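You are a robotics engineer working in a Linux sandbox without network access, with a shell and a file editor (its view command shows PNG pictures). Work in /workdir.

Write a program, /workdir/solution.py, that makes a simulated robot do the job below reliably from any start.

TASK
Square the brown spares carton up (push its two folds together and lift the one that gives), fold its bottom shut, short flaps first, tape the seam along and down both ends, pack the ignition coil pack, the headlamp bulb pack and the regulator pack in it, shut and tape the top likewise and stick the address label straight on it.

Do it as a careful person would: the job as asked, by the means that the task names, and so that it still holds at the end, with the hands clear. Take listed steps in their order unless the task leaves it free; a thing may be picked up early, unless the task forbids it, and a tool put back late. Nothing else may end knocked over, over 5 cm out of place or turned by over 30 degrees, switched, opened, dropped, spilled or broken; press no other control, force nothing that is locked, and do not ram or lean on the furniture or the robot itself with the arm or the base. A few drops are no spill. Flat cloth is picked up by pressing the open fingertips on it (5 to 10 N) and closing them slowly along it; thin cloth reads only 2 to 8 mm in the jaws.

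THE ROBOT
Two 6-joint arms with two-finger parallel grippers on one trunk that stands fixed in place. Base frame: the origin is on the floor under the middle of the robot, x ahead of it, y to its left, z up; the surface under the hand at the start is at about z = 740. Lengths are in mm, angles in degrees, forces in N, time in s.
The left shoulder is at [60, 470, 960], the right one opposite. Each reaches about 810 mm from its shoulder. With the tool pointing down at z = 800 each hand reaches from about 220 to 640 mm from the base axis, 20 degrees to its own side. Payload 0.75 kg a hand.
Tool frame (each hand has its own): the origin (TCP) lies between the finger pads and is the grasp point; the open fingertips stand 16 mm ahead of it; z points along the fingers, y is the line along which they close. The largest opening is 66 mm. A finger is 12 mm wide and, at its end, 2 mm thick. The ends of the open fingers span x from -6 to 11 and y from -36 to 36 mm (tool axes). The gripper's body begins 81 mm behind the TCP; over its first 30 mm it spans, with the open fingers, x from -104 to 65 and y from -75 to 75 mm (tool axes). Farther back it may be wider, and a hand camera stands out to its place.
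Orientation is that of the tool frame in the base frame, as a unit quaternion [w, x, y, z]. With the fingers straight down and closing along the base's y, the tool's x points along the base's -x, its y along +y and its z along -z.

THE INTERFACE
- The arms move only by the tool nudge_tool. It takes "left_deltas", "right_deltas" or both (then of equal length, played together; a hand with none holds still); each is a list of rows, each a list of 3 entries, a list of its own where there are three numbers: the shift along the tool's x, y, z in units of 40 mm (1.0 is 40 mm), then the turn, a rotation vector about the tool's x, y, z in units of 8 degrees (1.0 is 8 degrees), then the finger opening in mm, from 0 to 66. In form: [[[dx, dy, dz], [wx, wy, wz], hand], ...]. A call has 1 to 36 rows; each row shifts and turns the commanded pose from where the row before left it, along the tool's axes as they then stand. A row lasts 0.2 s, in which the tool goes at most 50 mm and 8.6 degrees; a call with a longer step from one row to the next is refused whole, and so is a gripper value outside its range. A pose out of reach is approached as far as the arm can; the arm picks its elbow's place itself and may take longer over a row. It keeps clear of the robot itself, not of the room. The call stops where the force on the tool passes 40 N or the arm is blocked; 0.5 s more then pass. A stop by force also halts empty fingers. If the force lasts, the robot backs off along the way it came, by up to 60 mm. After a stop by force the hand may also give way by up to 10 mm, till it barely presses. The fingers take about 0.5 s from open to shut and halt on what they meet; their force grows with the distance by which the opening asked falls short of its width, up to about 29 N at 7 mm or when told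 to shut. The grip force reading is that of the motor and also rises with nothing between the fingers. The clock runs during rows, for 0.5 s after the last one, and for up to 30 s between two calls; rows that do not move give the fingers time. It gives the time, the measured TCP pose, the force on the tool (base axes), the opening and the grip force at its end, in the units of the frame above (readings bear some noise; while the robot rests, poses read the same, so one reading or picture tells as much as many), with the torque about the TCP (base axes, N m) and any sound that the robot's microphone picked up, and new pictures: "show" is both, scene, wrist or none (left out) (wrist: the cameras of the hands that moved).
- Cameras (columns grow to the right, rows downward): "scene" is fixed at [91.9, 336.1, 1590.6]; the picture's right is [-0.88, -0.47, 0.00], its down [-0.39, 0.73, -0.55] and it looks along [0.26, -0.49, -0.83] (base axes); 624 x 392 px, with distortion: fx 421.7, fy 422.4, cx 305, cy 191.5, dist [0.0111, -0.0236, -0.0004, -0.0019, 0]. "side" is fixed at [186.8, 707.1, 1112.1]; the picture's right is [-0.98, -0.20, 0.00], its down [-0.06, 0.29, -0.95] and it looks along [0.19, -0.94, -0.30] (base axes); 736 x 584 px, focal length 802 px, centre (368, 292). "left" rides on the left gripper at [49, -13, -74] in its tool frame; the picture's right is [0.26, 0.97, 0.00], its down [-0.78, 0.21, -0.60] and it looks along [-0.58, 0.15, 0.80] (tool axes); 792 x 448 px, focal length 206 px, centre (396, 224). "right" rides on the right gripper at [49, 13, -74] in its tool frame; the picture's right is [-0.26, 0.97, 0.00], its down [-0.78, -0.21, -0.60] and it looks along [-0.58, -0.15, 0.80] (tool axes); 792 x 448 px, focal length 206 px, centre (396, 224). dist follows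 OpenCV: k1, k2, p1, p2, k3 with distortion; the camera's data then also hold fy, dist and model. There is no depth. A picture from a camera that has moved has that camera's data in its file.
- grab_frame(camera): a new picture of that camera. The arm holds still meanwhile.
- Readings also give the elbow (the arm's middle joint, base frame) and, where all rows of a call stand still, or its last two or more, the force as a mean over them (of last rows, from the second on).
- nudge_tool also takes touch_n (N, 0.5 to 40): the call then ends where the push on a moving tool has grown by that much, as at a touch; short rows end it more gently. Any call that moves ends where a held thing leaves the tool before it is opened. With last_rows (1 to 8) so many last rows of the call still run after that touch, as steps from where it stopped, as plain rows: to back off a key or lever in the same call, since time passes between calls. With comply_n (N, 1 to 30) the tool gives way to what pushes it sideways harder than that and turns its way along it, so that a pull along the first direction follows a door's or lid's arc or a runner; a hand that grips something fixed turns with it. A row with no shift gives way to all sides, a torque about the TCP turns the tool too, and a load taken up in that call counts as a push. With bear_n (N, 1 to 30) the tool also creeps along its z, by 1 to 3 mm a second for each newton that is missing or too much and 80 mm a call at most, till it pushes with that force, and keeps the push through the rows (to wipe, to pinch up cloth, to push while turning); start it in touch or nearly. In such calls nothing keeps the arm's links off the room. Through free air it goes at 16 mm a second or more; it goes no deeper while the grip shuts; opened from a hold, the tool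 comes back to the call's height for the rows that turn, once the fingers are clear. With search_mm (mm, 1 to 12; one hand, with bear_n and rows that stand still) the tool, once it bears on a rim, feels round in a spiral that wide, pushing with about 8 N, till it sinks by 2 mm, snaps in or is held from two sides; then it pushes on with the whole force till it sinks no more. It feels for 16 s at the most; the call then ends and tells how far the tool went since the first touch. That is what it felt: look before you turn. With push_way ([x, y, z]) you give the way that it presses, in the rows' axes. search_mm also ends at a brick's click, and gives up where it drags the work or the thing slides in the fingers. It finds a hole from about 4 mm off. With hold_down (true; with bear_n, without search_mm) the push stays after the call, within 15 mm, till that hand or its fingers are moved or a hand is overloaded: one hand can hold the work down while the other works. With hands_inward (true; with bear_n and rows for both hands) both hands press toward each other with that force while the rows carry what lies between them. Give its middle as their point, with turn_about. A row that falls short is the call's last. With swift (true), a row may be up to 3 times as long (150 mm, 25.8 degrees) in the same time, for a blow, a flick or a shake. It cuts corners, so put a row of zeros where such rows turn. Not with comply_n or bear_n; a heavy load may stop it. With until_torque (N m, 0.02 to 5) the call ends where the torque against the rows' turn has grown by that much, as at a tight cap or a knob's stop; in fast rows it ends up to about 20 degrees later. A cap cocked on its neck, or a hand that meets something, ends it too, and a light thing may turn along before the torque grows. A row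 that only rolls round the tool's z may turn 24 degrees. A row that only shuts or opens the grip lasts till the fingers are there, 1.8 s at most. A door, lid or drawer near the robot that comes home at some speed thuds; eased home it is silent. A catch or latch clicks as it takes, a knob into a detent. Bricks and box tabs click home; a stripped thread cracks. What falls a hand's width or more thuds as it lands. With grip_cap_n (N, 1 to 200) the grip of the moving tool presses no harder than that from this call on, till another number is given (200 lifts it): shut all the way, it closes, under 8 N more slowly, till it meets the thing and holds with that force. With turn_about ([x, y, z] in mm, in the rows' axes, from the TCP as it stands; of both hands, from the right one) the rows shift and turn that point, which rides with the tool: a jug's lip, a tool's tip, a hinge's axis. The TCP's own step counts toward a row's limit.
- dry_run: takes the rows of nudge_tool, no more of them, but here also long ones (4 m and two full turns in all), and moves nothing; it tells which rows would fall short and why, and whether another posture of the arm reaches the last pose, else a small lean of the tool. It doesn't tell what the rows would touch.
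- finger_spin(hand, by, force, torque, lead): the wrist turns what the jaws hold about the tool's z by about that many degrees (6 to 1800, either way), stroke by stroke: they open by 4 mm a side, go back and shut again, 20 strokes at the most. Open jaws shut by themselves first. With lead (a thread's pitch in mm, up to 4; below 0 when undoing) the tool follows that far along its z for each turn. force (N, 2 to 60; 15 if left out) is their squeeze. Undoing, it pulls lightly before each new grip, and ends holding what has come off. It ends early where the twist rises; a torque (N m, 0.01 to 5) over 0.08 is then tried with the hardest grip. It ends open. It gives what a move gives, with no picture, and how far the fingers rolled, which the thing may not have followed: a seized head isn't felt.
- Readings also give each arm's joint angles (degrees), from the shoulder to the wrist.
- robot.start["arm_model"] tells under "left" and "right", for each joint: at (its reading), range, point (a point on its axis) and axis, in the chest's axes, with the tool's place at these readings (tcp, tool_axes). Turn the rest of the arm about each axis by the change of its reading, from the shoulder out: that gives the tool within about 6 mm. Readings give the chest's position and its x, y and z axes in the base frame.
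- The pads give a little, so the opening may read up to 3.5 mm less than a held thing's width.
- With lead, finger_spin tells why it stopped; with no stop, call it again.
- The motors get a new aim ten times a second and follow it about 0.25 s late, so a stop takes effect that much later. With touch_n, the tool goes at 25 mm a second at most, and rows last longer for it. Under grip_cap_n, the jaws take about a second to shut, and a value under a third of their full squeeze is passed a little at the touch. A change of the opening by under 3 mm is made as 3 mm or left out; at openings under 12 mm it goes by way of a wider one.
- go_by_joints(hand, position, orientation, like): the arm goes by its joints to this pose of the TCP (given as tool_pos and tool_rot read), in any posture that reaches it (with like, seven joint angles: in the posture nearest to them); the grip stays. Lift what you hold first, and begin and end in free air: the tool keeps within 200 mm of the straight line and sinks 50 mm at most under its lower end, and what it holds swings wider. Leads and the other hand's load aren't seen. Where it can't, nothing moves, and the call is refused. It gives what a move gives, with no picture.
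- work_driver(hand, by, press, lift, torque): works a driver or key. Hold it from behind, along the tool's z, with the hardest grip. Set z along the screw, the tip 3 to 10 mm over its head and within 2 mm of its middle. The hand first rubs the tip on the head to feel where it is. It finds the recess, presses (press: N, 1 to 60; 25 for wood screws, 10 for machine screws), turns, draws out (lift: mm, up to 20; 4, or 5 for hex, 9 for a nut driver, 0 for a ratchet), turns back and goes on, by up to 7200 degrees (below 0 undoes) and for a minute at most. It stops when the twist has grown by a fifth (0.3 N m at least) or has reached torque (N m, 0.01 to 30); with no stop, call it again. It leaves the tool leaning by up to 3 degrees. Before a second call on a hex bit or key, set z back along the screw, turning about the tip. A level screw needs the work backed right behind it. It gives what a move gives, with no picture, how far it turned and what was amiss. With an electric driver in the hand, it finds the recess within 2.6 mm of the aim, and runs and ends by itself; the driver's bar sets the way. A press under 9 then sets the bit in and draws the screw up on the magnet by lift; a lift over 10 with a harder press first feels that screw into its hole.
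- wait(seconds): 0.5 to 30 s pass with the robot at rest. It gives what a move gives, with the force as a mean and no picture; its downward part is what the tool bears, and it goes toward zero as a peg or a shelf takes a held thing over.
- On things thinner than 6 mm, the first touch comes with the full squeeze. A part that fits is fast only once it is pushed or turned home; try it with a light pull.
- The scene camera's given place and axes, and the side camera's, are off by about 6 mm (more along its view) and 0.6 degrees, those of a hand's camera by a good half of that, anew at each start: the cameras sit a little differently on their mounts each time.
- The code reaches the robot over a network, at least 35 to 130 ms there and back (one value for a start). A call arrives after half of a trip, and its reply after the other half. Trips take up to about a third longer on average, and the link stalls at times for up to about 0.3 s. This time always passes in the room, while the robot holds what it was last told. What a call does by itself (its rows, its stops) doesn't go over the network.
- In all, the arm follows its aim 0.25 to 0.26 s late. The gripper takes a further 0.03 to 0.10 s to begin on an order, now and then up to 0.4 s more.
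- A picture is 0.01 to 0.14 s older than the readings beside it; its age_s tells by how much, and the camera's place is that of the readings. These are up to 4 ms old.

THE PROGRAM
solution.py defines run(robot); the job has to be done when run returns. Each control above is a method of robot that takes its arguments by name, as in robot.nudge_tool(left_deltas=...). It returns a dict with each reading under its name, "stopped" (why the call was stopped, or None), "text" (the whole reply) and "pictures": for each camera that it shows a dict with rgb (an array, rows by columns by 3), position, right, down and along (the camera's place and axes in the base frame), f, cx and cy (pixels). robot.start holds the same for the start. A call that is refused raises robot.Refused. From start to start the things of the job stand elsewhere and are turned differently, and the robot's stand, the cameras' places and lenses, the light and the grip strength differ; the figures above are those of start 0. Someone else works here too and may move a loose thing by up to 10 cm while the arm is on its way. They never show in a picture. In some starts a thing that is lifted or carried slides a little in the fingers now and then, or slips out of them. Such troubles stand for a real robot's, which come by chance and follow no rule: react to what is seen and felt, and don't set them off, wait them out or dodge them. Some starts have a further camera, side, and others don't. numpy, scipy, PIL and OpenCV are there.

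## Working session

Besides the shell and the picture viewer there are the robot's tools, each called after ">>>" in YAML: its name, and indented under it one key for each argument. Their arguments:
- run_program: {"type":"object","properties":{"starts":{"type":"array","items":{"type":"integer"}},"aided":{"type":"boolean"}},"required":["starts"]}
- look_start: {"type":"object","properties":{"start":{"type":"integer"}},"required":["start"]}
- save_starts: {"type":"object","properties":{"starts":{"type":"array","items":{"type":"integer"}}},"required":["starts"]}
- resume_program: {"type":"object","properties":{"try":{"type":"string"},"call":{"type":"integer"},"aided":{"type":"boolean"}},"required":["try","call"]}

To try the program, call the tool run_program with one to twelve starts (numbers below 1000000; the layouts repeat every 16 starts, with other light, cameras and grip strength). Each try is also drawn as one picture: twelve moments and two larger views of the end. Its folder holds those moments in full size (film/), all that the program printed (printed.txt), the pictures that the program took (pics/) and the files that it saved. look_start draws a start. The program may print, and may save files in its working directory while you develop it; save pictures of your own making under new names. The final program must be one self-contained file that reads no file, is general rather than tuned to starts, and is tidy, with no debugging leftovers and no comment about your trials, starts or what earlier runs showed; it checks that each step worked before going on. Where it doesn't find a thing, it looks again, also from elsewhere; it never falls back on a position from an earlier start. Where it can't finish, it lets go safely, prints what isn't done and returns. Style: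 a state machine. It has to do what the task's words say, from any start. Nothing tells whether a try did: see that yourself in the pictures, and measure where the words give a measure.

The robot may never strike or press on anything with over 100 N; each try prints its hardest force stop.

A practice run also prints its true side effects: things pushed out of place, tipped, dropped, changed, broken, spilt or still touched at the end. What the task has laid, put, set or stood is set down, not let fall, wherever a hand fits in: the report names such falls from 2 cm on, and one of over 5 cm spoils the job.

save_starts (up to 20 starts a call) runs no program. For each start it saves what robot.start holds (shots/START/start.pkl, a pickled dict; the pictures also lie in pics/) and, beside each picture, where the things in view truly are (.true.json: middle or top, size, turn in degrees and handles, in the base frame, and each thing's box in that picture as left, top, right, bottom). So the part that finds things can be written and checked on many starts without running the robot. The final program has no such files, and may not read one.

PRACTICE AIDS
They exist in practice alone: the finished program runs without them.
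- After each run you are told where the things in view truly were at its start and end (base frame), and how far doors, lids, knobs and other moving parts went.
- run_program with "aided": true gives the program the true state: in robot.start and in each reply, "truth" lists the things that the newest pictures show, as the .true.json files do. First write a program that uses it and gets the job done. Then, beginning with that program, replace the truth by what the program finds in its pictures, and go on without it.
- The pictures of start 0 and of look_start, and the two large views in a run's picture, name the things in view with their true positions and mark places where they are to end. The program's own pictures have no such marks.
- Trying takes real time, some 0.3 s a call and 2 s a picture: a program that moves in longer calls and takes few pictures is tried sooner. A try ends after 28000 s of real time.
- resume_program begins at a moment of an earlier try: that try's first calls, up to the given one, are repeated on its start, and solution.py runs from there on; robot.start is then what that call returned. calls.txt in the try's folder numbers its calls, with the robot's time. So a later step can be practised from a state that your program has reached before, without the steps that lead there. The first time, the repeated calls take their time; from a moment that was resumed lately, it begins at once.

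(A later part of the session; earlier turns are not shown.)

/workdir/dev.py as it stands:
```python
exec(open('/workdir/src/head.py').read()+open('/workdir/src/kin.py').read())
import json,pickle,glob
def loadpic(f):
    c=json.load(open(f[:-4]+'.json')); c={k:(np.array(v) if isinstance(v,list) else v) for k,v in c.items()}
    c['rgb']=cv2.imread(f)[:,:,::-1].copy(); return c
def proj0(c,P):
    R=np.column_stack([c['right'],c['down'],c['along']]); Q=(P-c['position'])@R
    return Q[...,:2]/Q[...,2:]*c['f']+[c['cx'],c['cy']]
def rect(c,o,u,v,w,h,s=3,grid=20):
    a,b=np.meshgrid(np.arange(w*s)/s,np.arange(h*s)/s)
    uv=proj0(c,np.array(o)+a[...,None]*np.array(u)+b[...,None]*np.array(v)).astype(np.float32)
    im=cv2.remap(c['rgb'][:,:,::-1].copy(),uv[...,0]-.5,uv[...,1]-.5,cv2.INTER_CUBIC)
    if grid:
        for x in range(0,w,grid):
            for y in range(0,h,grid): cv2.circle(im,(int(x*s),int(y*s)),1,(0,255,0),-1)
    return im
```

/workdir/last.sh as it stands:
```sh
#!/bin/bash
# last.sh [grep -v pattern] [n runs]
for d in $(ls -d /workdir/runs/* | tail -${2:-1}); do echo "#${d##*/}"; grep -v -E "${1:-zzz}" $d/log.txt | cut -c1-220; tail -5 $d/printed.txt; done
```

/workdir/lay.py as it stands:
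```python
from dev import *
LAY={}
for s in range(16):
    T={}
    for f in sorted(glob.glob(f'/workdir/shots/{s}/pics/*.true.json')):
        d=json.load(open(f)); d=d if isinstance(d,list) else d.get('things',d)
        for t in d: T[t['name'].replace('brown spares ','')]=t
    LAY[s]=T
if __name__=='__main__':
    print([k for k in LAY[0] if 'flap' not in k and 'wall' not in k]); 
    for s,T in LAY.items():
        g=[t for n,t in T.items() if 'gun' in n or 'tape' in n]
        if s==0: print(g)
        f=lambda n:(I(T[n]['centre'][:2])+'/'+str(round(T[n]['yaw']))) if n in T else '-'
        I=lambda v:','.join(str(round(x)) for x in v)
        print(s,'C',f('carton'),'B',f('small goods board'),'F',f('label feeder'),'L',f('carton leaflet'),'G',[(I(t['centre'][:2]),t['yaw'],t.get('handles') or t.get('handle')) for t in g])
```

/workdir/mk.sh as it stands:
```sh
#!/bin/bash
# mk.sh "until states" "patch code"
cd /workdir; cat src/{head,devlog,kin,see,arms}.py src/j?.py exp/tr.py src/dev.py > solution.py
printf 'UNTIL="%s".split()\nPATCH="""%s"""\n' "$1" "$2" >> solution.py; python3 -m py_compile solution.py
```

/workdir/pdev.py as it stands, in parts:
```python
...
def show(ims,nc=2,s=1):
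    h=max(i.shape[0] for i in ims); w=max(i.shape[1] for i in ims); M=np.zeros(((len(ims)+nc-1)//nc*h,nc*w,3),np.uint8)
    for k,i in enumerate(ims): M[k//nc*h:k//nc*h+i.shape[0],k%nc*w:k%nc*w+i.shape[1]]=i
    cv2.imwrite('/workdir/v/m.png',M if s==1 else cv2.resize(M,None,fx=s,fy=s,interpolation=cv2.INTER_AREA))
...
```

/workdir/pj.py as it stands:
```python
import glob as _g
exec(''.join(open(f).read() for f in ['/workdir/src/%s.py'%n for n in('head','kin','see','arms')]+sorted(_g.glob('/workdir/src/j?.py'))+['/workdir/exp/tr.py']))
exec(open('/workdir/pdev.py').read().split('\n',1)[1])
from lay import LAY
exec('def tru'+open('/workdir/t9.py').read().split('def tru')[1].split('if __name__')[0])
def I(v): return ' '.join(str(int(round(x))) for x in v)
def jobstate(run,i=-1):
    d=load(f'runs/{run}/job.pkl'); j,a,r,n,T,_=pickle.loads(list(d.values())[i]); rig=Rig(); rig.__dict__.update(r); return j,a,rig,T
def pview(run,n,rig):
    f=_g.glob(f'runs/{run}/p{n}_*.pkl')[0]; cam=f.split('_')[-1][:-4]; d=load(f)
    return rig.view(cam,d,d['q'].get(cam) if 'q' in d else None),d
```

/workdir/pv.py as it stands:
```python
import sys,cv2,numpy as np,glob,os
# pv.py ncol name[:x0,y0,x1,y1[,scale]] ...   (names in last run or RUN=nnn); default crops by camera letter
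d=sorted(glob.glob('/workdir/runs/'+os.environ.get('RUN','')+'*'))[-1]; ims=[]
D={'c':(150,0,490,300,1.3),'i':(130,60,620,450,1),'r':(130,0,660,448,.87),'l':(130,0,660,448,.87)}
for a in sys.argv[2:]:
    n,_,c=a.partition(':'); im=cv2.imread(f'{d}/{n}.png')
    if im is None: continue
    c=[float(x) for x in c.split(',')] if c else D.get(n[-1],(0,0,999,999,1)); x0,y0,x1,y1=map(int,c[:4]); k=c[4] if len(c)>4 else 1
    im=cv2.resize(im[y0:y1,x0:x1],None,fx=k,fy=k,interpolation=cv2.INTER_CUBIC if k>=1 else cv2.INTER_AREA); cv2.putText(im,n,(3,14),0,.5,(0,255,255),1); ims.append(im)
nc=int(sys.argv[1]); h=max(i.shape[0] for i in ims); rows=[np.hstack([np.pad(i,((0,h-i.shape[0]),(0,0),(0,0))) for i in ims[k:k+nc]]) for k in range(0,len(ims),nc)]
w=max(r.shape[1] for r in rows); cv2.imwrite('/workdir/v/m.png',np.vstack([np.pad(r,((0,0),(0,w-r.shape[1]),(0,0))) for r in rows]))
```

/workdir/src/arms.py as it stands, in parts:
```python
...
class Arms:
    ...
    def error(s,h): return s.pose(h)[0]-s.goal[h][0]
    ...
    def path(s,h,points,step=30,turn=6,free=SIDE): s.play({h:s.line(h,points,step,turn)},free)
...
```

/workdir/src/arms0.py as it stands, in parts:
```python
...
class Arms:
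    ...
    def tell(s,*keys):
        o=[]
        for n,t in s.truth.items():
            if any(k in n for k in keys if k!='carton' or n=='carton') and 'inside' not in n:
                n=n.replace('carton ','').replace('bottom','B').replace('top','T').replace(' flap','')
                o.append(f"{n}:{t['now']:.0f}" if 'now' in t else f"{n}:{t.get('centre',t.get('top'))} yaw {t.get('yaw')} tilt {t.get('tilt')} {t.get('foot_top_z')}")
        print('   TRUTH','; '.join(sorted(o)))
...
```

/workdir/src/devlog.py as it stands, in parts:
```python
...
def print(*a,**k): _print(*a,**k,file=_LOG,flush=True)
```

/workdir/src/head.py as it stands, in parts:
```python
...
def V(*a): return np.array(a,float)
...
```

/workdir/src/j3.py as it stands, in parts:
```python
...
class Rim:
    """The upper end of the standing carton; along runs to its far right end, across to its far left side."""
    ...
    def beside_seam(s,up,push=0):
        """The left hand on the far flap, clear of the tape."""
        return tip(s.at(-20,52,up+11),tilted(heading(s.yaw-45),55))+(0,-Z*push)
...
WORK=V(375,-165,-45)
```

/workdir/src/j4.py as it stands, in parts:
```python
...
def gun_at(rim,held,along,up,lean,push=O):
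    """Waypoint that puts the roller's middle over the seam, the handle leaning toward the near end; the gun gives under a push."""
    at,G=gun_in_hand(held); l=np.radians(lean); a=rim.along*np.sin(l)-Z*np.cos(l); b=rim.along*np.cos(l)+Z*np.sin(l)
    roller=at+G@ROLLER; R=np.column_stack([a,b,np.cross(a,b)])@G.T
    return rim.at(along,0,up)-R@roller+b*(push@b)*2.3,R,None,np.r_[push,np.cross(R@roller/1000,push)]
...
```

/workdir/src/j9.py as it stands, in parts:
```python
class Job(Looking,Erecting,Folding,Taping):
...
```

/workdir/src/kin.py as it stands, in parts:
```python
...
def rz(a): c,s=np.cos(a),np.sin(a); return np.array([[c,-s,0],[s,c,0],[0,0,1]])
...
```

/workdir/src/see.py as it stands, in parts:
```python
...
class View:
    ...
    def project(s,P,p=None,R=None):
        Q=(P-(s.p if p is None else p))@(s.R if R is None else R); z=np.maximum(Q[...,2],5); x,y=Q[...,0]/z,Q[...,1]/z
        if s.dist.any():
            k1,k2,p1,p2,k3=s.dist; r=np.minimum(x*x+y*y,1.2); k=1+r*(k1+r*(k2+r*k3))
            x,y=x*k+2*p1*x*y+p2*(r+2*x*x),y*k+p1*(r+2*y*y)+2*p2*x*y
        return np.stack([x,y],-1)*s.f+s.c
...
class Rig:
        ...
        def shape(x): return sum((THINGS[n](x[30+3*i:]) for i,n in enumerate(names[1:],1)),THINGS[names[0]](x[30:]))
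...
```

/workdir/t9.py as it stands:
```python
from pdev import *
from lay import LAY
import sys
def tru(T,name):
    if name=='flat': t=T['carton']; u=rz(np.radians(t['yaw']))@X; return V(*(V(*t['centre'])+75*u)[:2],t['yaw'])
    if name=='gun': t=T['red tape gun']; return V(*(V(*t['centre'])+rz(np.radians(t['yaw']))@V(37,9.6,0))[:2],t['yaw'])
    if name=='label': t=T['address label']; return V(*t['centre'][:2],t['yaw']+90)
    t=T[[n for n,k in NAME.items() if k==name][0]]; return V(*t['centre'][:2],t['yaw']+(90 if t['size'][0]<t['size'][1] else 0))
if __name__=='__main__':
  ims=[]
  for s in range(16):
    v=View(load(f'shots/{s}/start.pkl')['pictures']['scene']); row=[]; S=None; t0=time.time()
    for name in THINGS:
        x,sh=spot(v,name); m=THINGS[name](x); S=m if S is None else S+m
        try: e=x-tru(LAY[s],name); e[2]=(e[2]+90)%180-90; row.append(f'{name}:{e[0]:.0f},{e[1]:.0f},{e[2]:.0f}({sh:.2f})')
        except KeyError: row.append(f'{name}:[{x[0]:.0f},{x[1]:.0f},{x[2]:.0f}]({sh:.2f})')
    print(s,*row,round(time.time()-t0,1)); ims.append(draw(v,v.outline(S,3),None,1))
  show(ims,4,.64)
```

>>> resume_program:
  try: "075_start10"
  call: 136
  aided: true

```text
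start 10: the program ran to its end; ended at 284 s after 31 calls; force stops 0; side effects: pk carton back bottom is still touched; pk gun is still touched; picture: runs/076_start10/film.png
truly, at the start (base frame, mm): brown spares carton middle [472.0, -208.0, 742.0], turned -94.0 degrees; ignition coil pack middle [372.0, 110.0, 770.0], turned -75.0 degrees; brown spares carton inside top [428.0, -205.0, 818.0], turned -94.0 degrees; headlamp bulb pack middle [356.0, -6.0, 771.0], turned -75.0 degrees; regulator pack middle [443.0, 17.0, 767.0], turned -75.0 degrees; address label middle [567.0, 110.0, 815.0], turned -80.0 degrees; brown spares carton back bottom flap middle [374.0, -352.0, 751.0], turned to 0.0 degrees (shut 90.0, open 0.0); small goods board middle [389.0, 44.0, 744.0], turned -75.0 degrees; brown spares carton front bottom flap middle [384.0, -202.0, 742.0], turned to 0.0 degrees (shut 90.0, open 0.0); brown spares carton back wall middle [463.0, -358.0, 751.0], turned to 178.0 degrees (shut 90.0, open 0.0); brown spares carton left bottom flap middle [390.0, -168.0, 748.0], turned to 0.0 degrees (shut 90.0, open 0.0); brown spares carton left wall middle [475.0, -173.0, 748.0], turned to 2.0 degrees (shut 90.0, open 0.0); brown spares carton back top flap middle [551.0, -364.0, 751.0], turned to 0.0 degrees (shut 90.0, open 0.0); brown spares carton front top flap middle [561.0, -214.0, 742.0], turned to 0.0 degrees (shut 90.0, open 0.0); brown spares carton left top flap middle [559.0, -179.0, 748.0], turned to 0.0 degrees (shut 90.0, open 0.0); label feeder middle [593.0, 115.0, 777.0], turned -80.0 degrees
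truly, at the end (base frame, mm): ignition coil pack middle [372.0, 110.0, 770.0], turned -75.0 degrees; brown spares carton inside top [358.0, -214.0, 911.0], turned -41.0 degrees; headlamp bulb pack middle [358.0, -7.0, 771.0], turned -75.0 degrees; regulator pack middle [443.0, 17.0, 767.0], turned -75.0 degrees; address label middle [567.0, 110.0, 815.0], turned -80.0 degrees; brown spares carton back bottom flap middle [388.0, -189.0, 917.0], turned to 90.5 degrees (shut 90.0, open 0.0); brown spares carton left bottom flap middle [304.0, -169.0, 910.0], turned to 95.4 degrees (shut 90.0, open 0.0); red tape gun middle [195.0, -73.0, 1028.0], turned -44.0 degrees; brown spares carton back wall middle [413.0, -160.0, 866.0], turned to 92.6 degrees (shut 90.0, open 0.0); brown spares carton left wall middle [276.0, -142.0, 866.0], turned to 87.5 degrees (shut 90.0, open 0.0); brown spares carton front bottom flap middle [333.0, -243.0, 917.0], turned to 90.4 degrees (shut 90.0, open 0.0); brown spares carton right bottom flap middle [417.0, -263.0, 909.0], turned to 96.3 degrees (shut 90.0, open 0.0); brown spares carton back top flap middle [412.0, -162.0, 778.0], turned to 3.5 degrees (shut 90.0, open 0.0); brown spares carton left top flap middle [276.0, -142.0, 781.0], turned to 0.0 degrees (shut 90.0, open 0.0); brown spares carton right wall middle [445.0, -290.0, 866.0], turned to 87.4 degrees (shut 90.0, open 0.0); brown spares carton right top flap middle [445.0, -290.0, 781.0], turned to -0.0 degrees (shut 90.0, open 0.0)
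truly, parts that move: brown spares carton back bottom flap turns from 90 (shut) to 0 (open) degrees: 0 at the start, 0 to 90.5 on the way, 90.5 at the end; brown spares carton front bottom flap turns from 90 (shut) to 0 (open) degrees: 0 at the start, 0 to 90.5 on the way, 90.4 at the end; brown spares carton back wall turns from 90 (shut) to 0 (open) degrees: 178 at the start, 92.5 to 178 on the way, 92.6 at the end; brown spares carton left bottom flap turns from 90 (shut) to 0 (open) degrees: 0 at the start, 0 to 96.2 on the way, 95.4 at the end; brown spares carton left wall turns from 90 (shut) to 0 (open) degrees: 2 at the start, 2 to 87.5 on the way, 87.5 at the end; brown spares carton back top flap turns from 90 (shut) to 0 (open) degrees: 0 at the start, -1.7 to 3.5 on the way, 3.5 at the end; brown spares carton front top flap turns from 90 (shut) to 0 (open) degrees: 0 at the start, 0 to 3.2 on the way, 2.9 at the end; brown spares carton left top flap turns from 90 (shut) to 0 (open) degrees: 0 at the start, 0 to 0 on the way, 0 at the end
```

```bash
cd /workdir; ./last.sh | sed 's/ T [-0-9/]* |/ |/'; python3 pv.py 4 h0i t0i t1i t2i t3i t4i t5i t5c
```

```text
#076_start10
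resumed (np.float64(0.19999999999998863), '/workdir/runs/075_start10/job.pkl')
== hold_flaps call 136 t=238 real=0
   T h0 c 332 -203 866 l -46/-0 hz -1.00 th 88 ro 175 5 -16 gt 0 2 1 B 90/90/95/96 | l e -1 2 -1 f 3 -7 -19 g35 r e -2 3 -1 f 0 -1 1 g22
== tape call 138 t=243 real=8
   T  c 332 -203 866 l -46/-0 hz -1.00 th 88 ro 137 3 -50 gt 0 1 1 B 90/90/95/96 | l e -1 1 -2 f 3 -7 -19 g35 r e 0 1 -1 f -1 -1 1 g22
   T t0 c 332 -203 866 l -46/0 hz -1.00 th 88 ro 125 -3 -53 gt 0 1 6 B 90/90/95/96 | l e -1 1 -2 f 3 -7 -19 g35 r e -3 0 -1 f -4 7 1 g23
   >> 147 heard: rip
   T  c 330 -204 867 l -46/1 hz -1.00 th 88 ro 124 -3 -3 gt 0 0 6 B 90/90/95/96 | l e -4 1 -2 f 4 -8 -20 g35 r e -4 -1 -2 f -3 7 1 g23
   >> 149 heard: rip
   T t1 c 331 -204 866 l -46/-0 hz -1.00 th 87 ro 110 1 19 gt 0 1 1 B 90/90/95/96 | l e -2 0 -2 f 3 -5 -19 g35 r e -1 -3 1 f 0 3 -9 g22
   >> 152 heard: rip, rip, rip
   T t2 c 331 -204 866 l -46/-0 hz -1.00 th 87 ro -18 3 20 gt 0 1 2 B 90/90/95/96 | l e -2 0 -2 f 2 -5 -19 g35 r e 2 -3 1 f -2 4 -13 g22
== tape_on call 152 t=261 real=40
   T  c 332 -203 866 l -45/-0 hz -1.00 th 87 ro -19 3 20 gt 0 1 2 B 90/90/95/96 | l e 0 -1 0 f 0 0 -1 g0 r e 2 -2 2 f -2 4 -13 g22
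   T t3 c 332 -203 866 l -45/-0 hz -1.00 th 87 ro -19 2 20 gt 0 1 2 B 90/90/95/96 | l e -1 1 -3 f 2 -4 -18 g0 r e 2 -2 2 f -1 4 -13 g22
   >> 160 heard: rip, rip
   T  c 332 -203 866 l -45/-0 hz -1.00 th 87 ro -98 1 18 gt 0 1 5 B 90/90/95/96 | l e -1 1 -3 f 1 -3 -18 g0 r e 2 -2 -1 f -1 4 -12 g22
   >> 162 heard: rip, rip
   T t4 c 333 -203 866 l -45/-0 hz -1.00 th 87 ro -132 -5 0 gt 0 0 -5 B 90/90/95/96 | l e -1 0 -3 f 1 -2 -18 g0 r e -6 -2 5 f 9 -3 -11 g22
   T t5 c 360 -216 866 l -41/-0 hz -1.00 th 87 ro -130 -16 -5 gt 0 -3 7 B 90/90/95/96 | l e -1 0 -4 f 1 -2 -17 g0 r e -7 1 27 f 13 -4 -29 g23
== cut call 165 t=284 real=81
== end call 167 t=284 real=81
```

View /workdir/v/m.png

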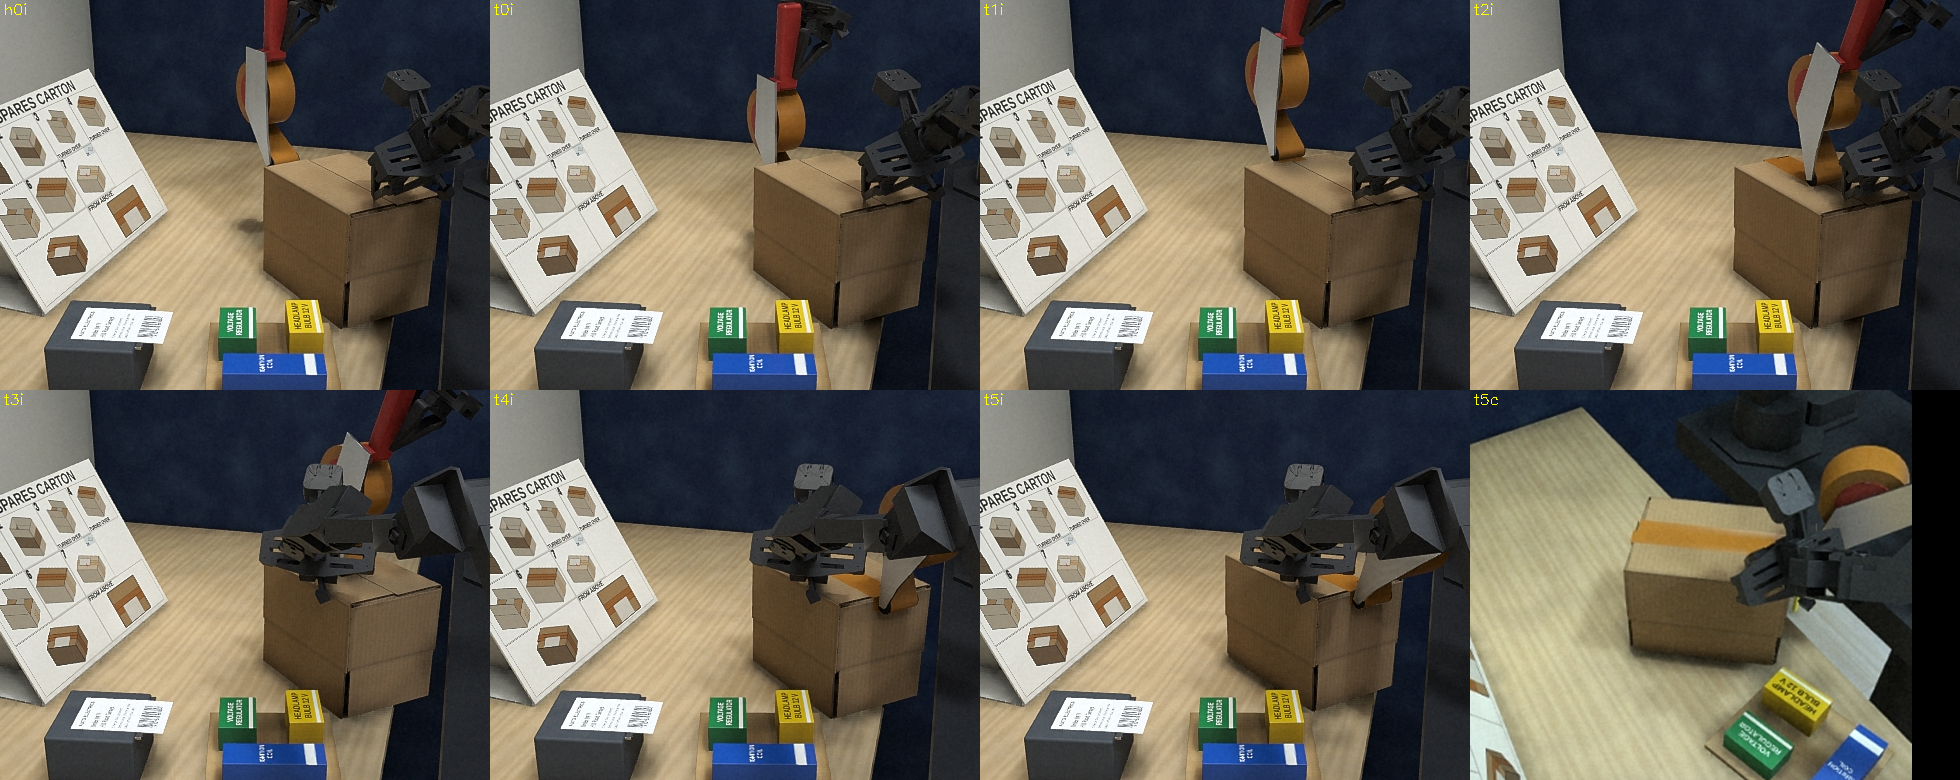

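```bash
cd /workdir
python3 pv.py 3 t4i:440,180,620,330,3 t5i:440,180,620,330,3 t1i:360,120,540,270,3; cp v/m.png v/a.png; RUN=075 python3 pv.py 2 g2c:80,30,220,130,5 g3c:180,40,320,140,5; python3 - <<'E'
import cv2,numpy as np
a=cv2.imread('/workdir/v/a.png');b=cv2.imread('/workdir/v/m.png'); w=max(a.shape[1],b.shape[1])
cv2.imwrite('/workdir/v/m.png',np.vstack([np.pad(i,((0,0),(0,w-i.shape[1]),(0,0))) for i in(a,b)]))
E
```

```text
(no output)
```

View /workdir/v/m.png

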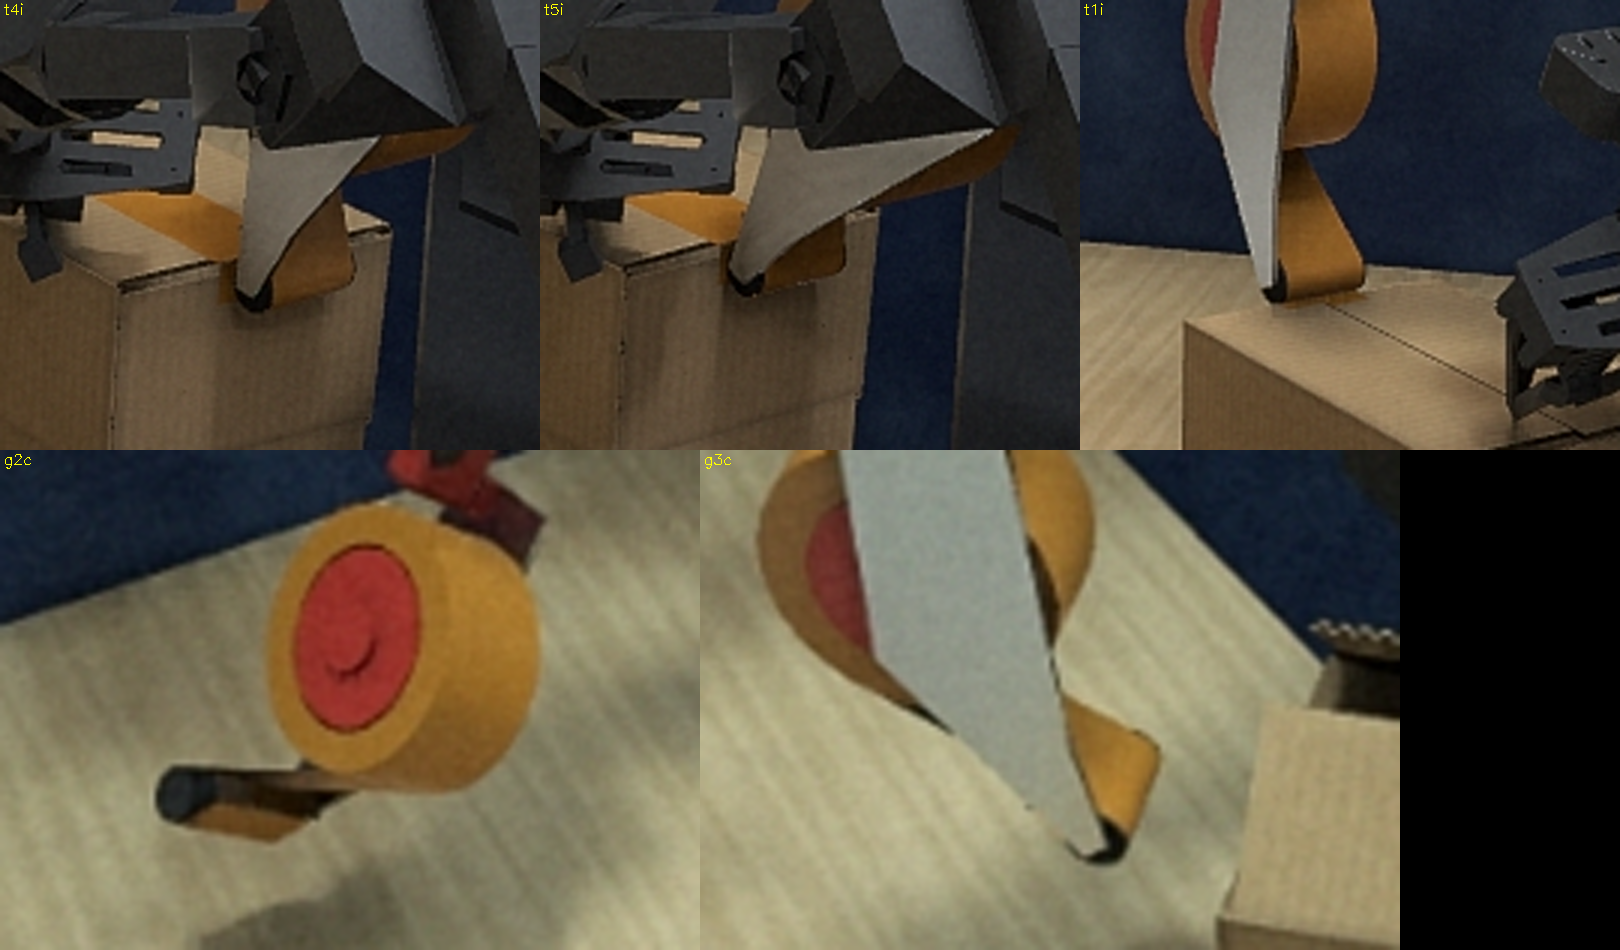

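```bash
cd /workdir; ls runs/064_start10/*.pkl | tr '\n' ' ' | sed 's#runs/064_start10/##g'; cat > o8.py <<'E'
from pj import *
j,a,rig,T=jobstate('064_start10',0); x=j['places']['gun']; print(x); ims=[]
G=rz(np.radians(x[2])); c=V(x[0],x[1],769)
for f in sorted(_g.glob('runs/064_start10/p*_right.pkl'),key=lambda f:int(f.split('/p')[-1].split('_')[0]))[:5]:
    n=int(f.split('/p')[-1].split('_')[0]); v,d=pview('064_start10',n,rig)
    A,B=np.meshgrid(np.arange(20,130,.25),np.arange(30,-90,-.25)); P=c+np.stack([A,B,A*0+24],-1)@G.T
    uv=v.project(P).astype(np.float32)-.5; im=cv2.remap(v.rgb[:,:,::-1].copy(),uv,None,cv2.INTER_CUBIC); im=np.clip((im/255.)**.6*255,0,255).astype(np.uint8)
    for a_ in range(20,130,20):
        for b_ in range(20,-90,-20): cv2.circle(im,((a_-20)*4,(30-b_)*4),1,(255,0,255),-1)
    print(n,I(G.T@(v.p-c))); ims.append(im)
show(ims[1:],4)
E
python3 o8.py
```

```text
job.pkl p10_left.pkl p11_right.pkl p13_left.pkl p14_right.pkl p17_left.pkl p18_right.pkl p20_scene.pkl p21_left.pkl p22_right.pkl p26_scene.pkl p28_scene.pkl p29_left.pkl p2_scene.pkl p30_right.pkl p32_scene.pkl p33_left.pkl p34_right.pkl p38_scene.pkl p40_scene.pkl p41_left.pkl p42_right.pkl p47_scene.pkl p49_scene.pkl p4_left.pkl p51_scene.pkl p53_scene.pkl p55_scene.pkl p58_scene.pkl p5_right.pkl p60_scene.pkl p62_scene.pkl p64_scene.pkl p65_left.pkl p66_right.pkl p68_scene.pkl p69_left.pkl p70_right.pkl p72_scene.pkl p73_left.pkl p74_right.pkl p75_scene.pkl p76_side.pkl p7_left.pkl p8_right.pkl Traceback (most recent call last):
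  File "/workdir/o8.py", line 2, in <module>
    j,a,rig,T=jobstate('064_start10',0); x=j['places']['gun']; print(x); ims=[]
                                           ~~~~~~~~~~~^^^^^^^
KeyError: 'gun'
```

View /workdir/v/m.png

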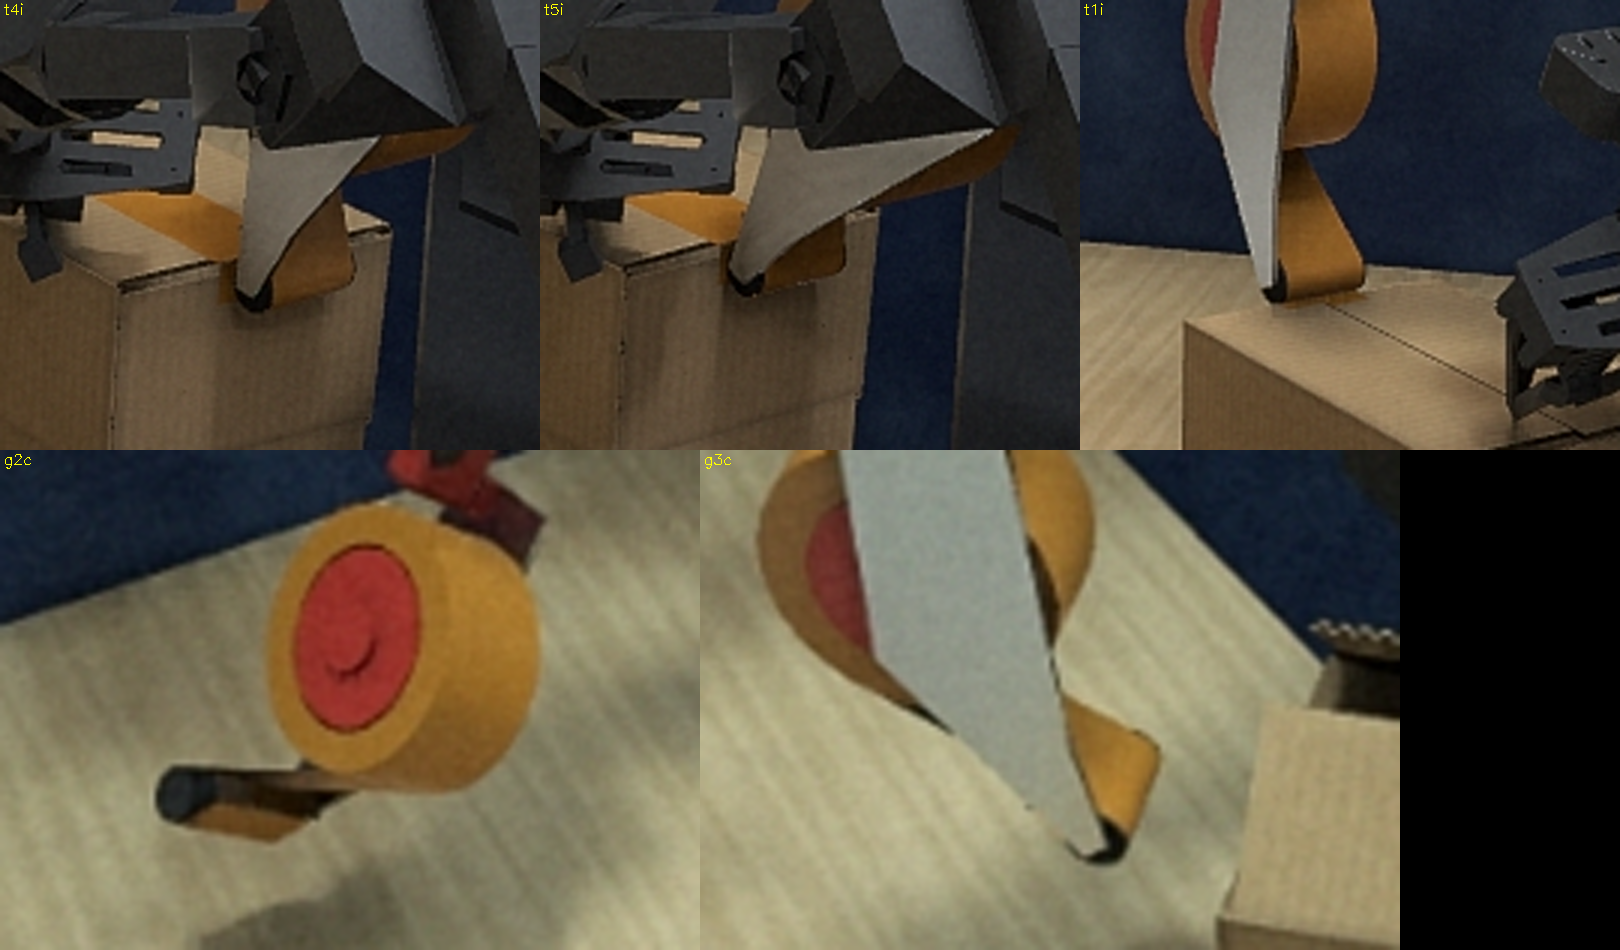

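```bash
cd /workdir; sed -i "s/jobstate('064_start10',0)/jobstate('064_start10',1)/" o8.py; python3 o8.py
```

```text
[ 524.5 -556.    11.5]Traceback (most recent call last):
  File "/workdir/o8.py", line 4, in <module>
    for f in sorted(_g.glob('runs/064_start10/p*_right.pkl'),key=lambda f:int(f.split('/p')[-1].split('_')[0]))[:5]:
                    ^^
NameError: name '_g' is not defined
```

```bash
cd /workdir; sed -i "s/_g.glob/glob.glob/" o8.py; python3 o8.py
```

```text
[ 524.5 -556.    11.5]
5 -235 326 226
8 -262 258 198
11 -116 19 183
14 -15 100 239
18 -104 -19 188
```

View /workdir/v/m.png

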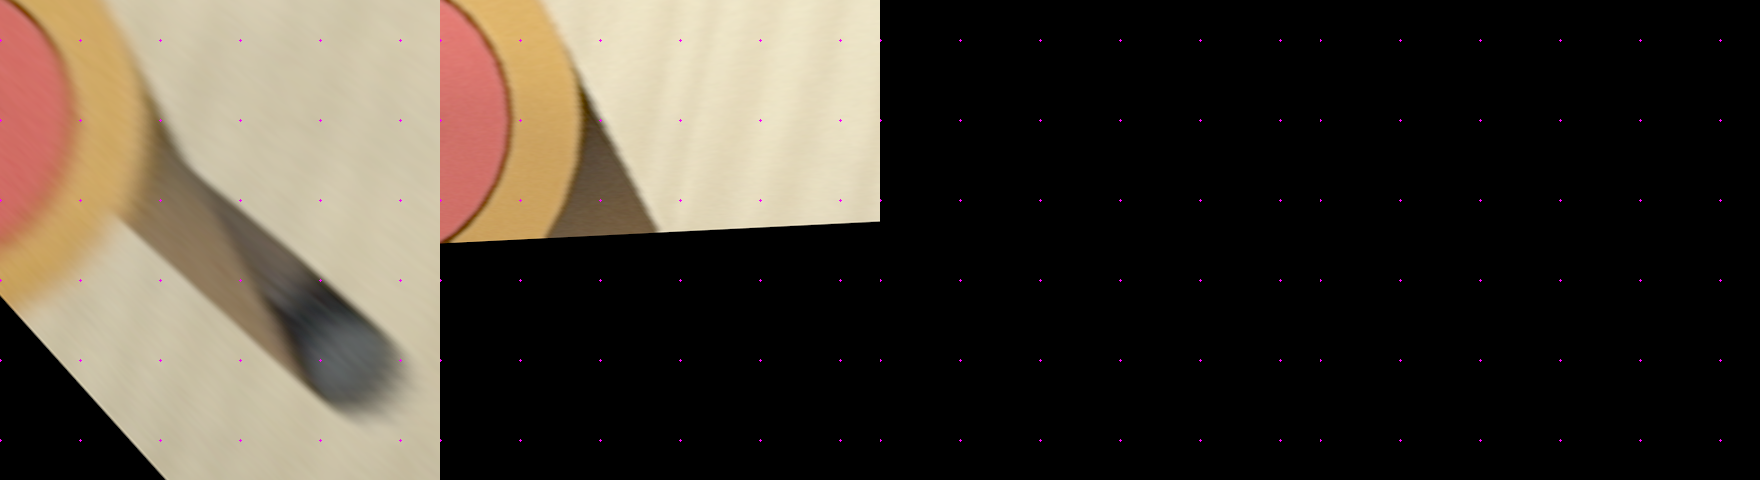

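```bash
cd /workdir; for r in 002 003 004 005; do echo $r $(ls runs/${r}_*/ | grep png | tr '\n' ' ') "|" $(ls runs/${r}_*/pics | grep png | tr '\n' ' '); done | cut -c1-400; ls v | head -40 | tr '\n' ' '
```

```text
002 film.png | 000_left.png 000_right.png 000_scene.png 000_side.png 001_right.png 005_right.png 005_scene.png 006_right.png 007_right.png 008_right.png 010_right.png
003 film.png | 000_left.png 000_right.png 000_scene.png 000_side.png 001_right.png 002_right.png 003_right.png 005_right.png 006_right.png 009_right.png 010_right.png 014_right.png 015_right.png 021_right.png 022_right.png
004 film.png | 000_left.png 000_right.png 000_scene.png 000_side.png
005 a0.png a1.png a2.png a3.png a4.png film.png s3.png | 000_left.png 000_right.png 000_scene.png 000_side.png 003_right.png 006_right.png 008_right.png 011_right.png 012_side.png 014_right.png
a.png m.png m1.png m2.png n.png scenes0.png scenes1.png sides.png 
```

```bash
cd /workdir; RUN=003 python3 pv.py 4 $(for n in 001 002 003 005 006 009 010 014; do echo pics/${n}_right:130,0,660,448,.7; done)
```

```text
(no output)
```

View /workdir/v/m.png

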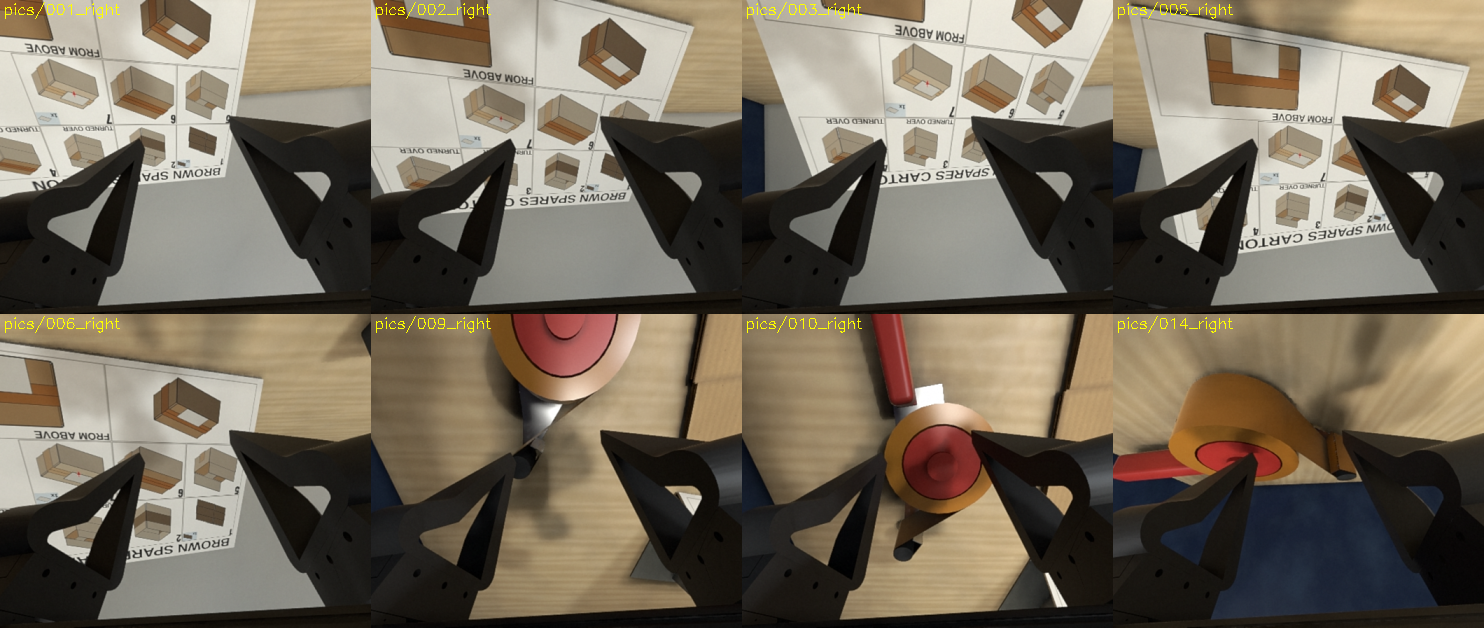

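```bash
cd /workdir; RUN=003 python3 pv.py 3 pics/009_right:290,80,450,250,3.5 pics/010_right:300,220,460,390,3.5 pics/014_right:350,100,510,270,3.5; python3 - <<'E'
import cv2,numpy as np
a=cv2.imread('/workdir/v/m.png'); cv2.imwrite('/workdir/v/m.png',np.clip((a/255.)**.55*255,0,255).astype(np.uint8))
E
```

```text
(no output)
```

View /workdir/v/m.png

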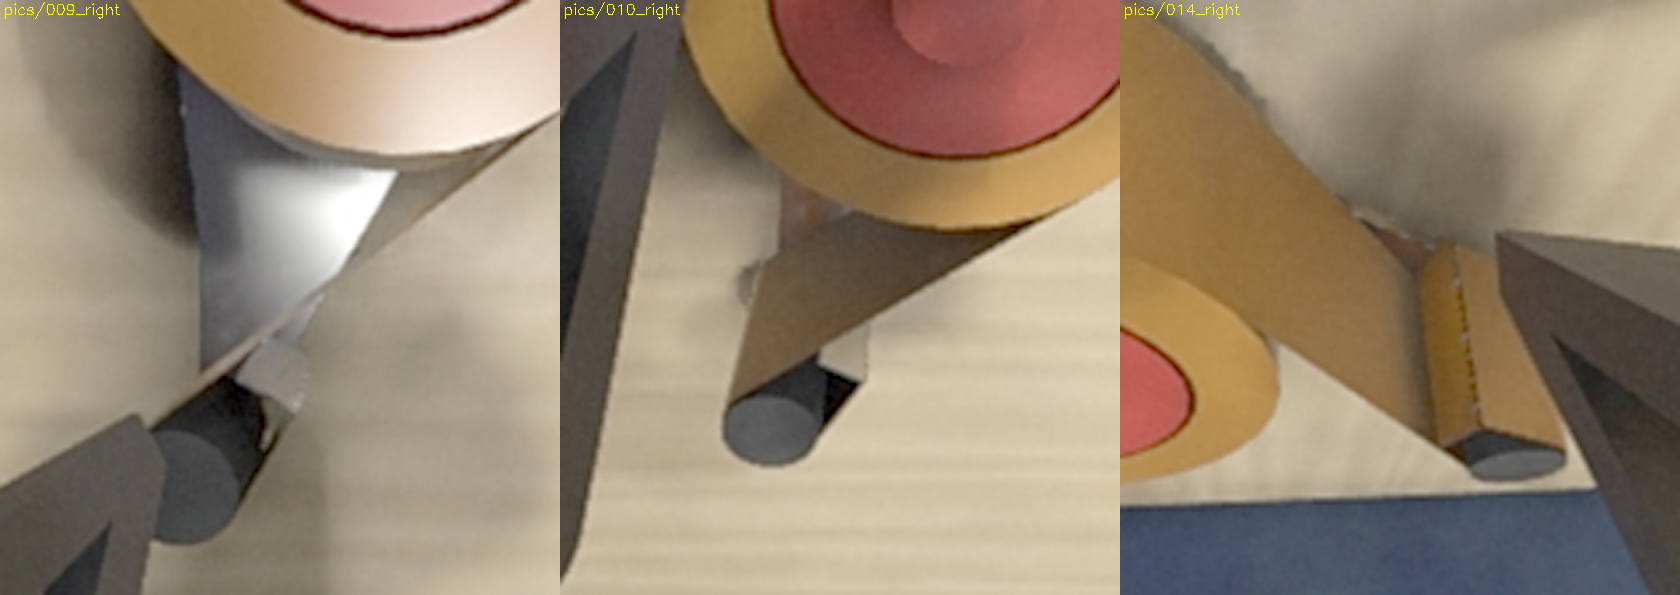

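```bash
cd /workdir; cat > exp/x.py <<'E'
def f(s):
    A=s.arms; h='right'; rim=Rim(s.places['box'],s.end); t=-rim.along; G=lambda *w:gun_at(rim,s.held,*w); p,R=A.goal['left']
    A.path('left',[(p,R,None,O),(p-R[:,2]*50+Z*10,),(p-R[:,2]*50+Z*10+rim.across*60,R,0),rim.beside_seam(30)],20)
    A.path('left',[rim.beside_seam(0),rim.beside_seam(0,18)],6,free=())
    A.path(h,[G(-116,16,28,-Z*6)],8,free=()); s.tell()
    A.path(h,[G(-124,20,33,O),G(-138,14,45,O),G(-138,0,55,O)],4,3,free=()); s.tell('u0',('scene','side')); return 'g'
def g(s):
    A=s.arms; h='right'; rim=Rim(s.places['box'],s.end); t=-rim.along; G=lambda *w:gun_at(rim,s.held,*w)
    A.path(h,[G(-136,-14,55,O)],4,3,free=()); s.tell()
    A.path(h,[G(-126,-14,55,O),G(-126,-14,55,-t*4)],4,3,free=()); s.tell('u1',('scene','side'))
    for up in(-24,-34,-48,-62):
        A.path(h,[G(-126,up,55,-t*4-Z*2)],5,3,free=()); s.tell(f'u{up}',('scene','side'))
        if A.error(h)[2]>12: break
    return 'cut'
Job.f=f; Job.g=g; JOB.state='f'
E
./mk.sh 'cut' "$(cat exp/x.py)"
```

```text
(no output)
```

>>> resume_program:
  try: "076_start10"
  call: 152
  aided: true

```text
start 10: the program ran to its end; ended at 292 s after 24 calls; force stops 0; side effects: pk carton back bottom is still touched; pk gun is still touched; picture: runs/077_start10/film.png
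truly, at the start (base frame, mm): brown spares carton middle [472.0, -208.0, 742.0], turned -94.0 degrees; ignition coil pack middle [372.0, 110.0, 770.0], turned -75.0 degrees; brown spares carton inside top [428.0, -205.0, 818.0], turned -94.0 degrees; headlamp bulb pack middle [356.0, -6.0, 771.0], turned -75.0 degrees; regulator pack middle [443.0, 17.0, 767.0], turned -75.0 degrees; address label middle [567.0, 110.0, 815.0], turned -80.0 degrees; brown spares carton back bottom flap middle [374.0, -352.0, 751.0], turned to 0.0 degrees (shut 90.0, open 0.0); small goods board middle [389.0, 44.0, 744.0], turned -75.0 degrees; brown spares carton front bottom flap middle [384.0, -202.0, 742.0], turned to 0.0 degrees (shut 90.0, open 0.0); brown spares carton back wall middle [463.0, -358.0, 751.0], turned to 178.0 degrees (shut 90.0, open 0.0); brown spares carton left bottom flap middle [390.0, -168.0, 748.0], turned to 0.0 degrees (shut 90.0, open 0.0); brown spares carton left wall middle [475.0, -173.0, 748.0], turned to 2.0 degrees (shut 90.0, open 0.0); brown spares carton back top flap middle [551.0, -364.0, 751.0], turned to 0.0 degrees (shut 90.0, open 0.0); brown spares carton front top flap middle [561.0, -214.0, 742.0], turned to 0.0 degrees (shut 90.0, open 0.0); brown spares carton left top flap middle [559.0, -179.0, 748.0], turned to 0.0 degrees (shut 90.0, open 0.0); label feeder middle [593.0, 115.0, 777.0], turned -80.0 degrees
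truly, at the end (base frame, mm): brown spares carton middle [276.0, -255.0, 866.0], turned -45.0 degrees; ignition coil pack middle [372.0, 110.0, 770.0], turned -75.0 degrees; brown spares carton inside top [330.0, -201.0, 911.0], turned -45.0 degrees; headlamp bulb pack middle [358.0, -7.0, 771.0], turned -75.0 degrees; regulator pack middle [443.0, 17.0, 767.0], turned -75.0 degrees; address label middle [567.0, 110.0, 815.0], turned -80.0 degrees; brown spares carton back bottom flap middle [362.0, -179.0, 917.0], turned to 90.5 degrees (shut 90.0, open 0.0); brown spares carton back wall middle [389.0, -152.0, 866.0], turned to 92.6 degrees (shut 90.0, open 0.0); brown spares carton left bottom flap middle [279.0, -152.0, 910.0], turned to 94.8 degrees (shut 90.0, open 0.0); red tape gun middle [182.0, -58.0, 966.0], turned -44.0 degrees; brown spares carton front bottom flap middle [303.0, -228.0, 917.0], turned to 90.4 degrees (shut 90.0, open 0.0); brown spares carton right bottom flap middle [385.0, -255.0, 909.0], turned to 96.3 degrees (shut 90.0, open 0.0); brown spares carton left wall middle [254.0, -124.0, 866.0], turned to 87.5 degrees (shut 90.0, open 0.0); brown spares carton back top flap middle [389.0, -152.0, 778.0], turned to -0.3 degrees (shut 90.0, open 0.0); brown spares carton right wall middle [411.0, -283.0, 866.0], turned to 87.4 degrees (shut 90.0, open 0.0); brown spares carton left top flap middle [254.0, -124.0, 782.0], turned to 0.0 degrees (shut 90.0, open 0.0)
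truly, parts that move: brown spares carton back bottom flap turns from 90 (shut) to 0 (open) degrees: 0 at the start, 0 to 90.5 on the way, 90.5 at the end; brown spares carton front bottom flap turns from 90 (shut) to 0 (open) degrees: 0 at the start, 0 to 90.5 on the way, 90.4 at the end; brown spares carton back wall turns from 90 (shut) to 0 (open) degrees: 178 at the start, 92.5 to 178 on the way, 92.6 at the end; brown spares carton left bottom flap turns from 90 (shut) to 0 (open) degrees: 0 at the start, 0 to 96.2 on the way, 94.8 at the end; brown spares carton left wall turns from 90 (shut) to 0 (open) degrees: 2 at the start, 2 to 87.5 on the way, 87.5 at the end; brown spares carton back top flap turns from 90 (shut) to 0 (open) degrees: 0 at the start, -1.7 to 0.9 on the way, -0.3 at the end; brown spares carton front top flap turns from 90 (shut) to 0 (open) degrees: 0 at the start, 0 to 0 on the way, 0 at the end; brown spares carton left top flap turns from 90 (shut) to 0 (open) degrees: 0 at the start, 0 to 0 on the way, 0 at the end
```

```bash
cd /workdir; sed -i "s#| cut -c1-220#| sed 's/ T [-0-9/]* |/ |/' | cut -c1-220#" last.sh; ./last.sh; python3 pv.py 6 $(for n in u0 u1 u-24 u-34 u-48 u-62; do echo ${n}i:470,190,620,370,2; done)
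```

```text
#077_start10
resumed (np.float64(0.30000000000001137), '/workdir/runs/076_start10/job.pkl')
== f call 152 t=261 real=0
   >> 155 heard: rip, rip, rip
   T  c 332 -203 866 l -46/-0 hz -1.00 th 87 ro -110 2 19 gt 0 1 3 B 90/90/95/96 | l e -2 0 -3 f 1 -1 -18 g0 r e 2 -2 1 f -1 3 -12 g22
   T u0 c 332 -203 866 l -46/-0 hz -1.00 th 87 ro -134 -1 0 gt 0 1 1 B 90/90/95/96 | l e -2 0 -3 f 1 -1 -18 g0 r e 1 -2 -3 f 0 2 -3 g22
== g call 157 t=282 real=37
   T  c 332 -203 866 l -46/-0 hz -1.00 th 87 ro -136 -2 -19 gt 0 1 0 B 90/90/95/96 | l e -2 0 -3 f 1 -1 -17 g0 r e 0 -1 -5 f 0 2 -1 g22
   >> 162 heard: rip
   T u1 c 332 -203 866 l -46/-0 hz -1.00 th 87 ro -135 -3 -23 gt 0 1 -4 B 90/90/95/96 | l e -2 0 -3 f 1 -1 -17 g0 r e -6 0 -6 f 6 -3 -2 g22
   >> 165 heard: rip
   T u-24 c 332 -203 866 l -45/-0 hz -1.00 th 87 ro -135 -3 -37 gt 0 1 -5 B 90/90/95/96 | l e -3 0 -3 f 1 -1 -17 g0 r e -3 -3 -5 f 4 -1 -4 g22
   T u-34 c 332 -203 866 l -45/-0 hz -1.00 th 87 ro -135 -3 -47 gt 0 2 -5 B 90/90/95/96 | l e -3 0 -3 f 1 0 -17 g0 r e -2 -4 -3 f 4 -1 -4 g22
   T u-48 c 332 -203 866 l -45/-0 hz -1.00 th 87 ro -135 -1 -62 gt 0 2 -5 B 90/90/95/96 | l e -3 0 -3 f 1 0 -17 g0 r e -1 -3 -4 f 3 -1 -4 g22
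   T u-62 c 332 -203 866 l -45/-0 hz -1.00 th 87 ro -135 -2 -75 gt 0 2 -5 B 90/90/95/96 | l e -3 0 -3 f 1 -1 -18 g0 r e -1 -3 -3 f 3 -1 -4 g22
== cut call 174 t=291 real=60
== end call 176 t=291 real=60
```

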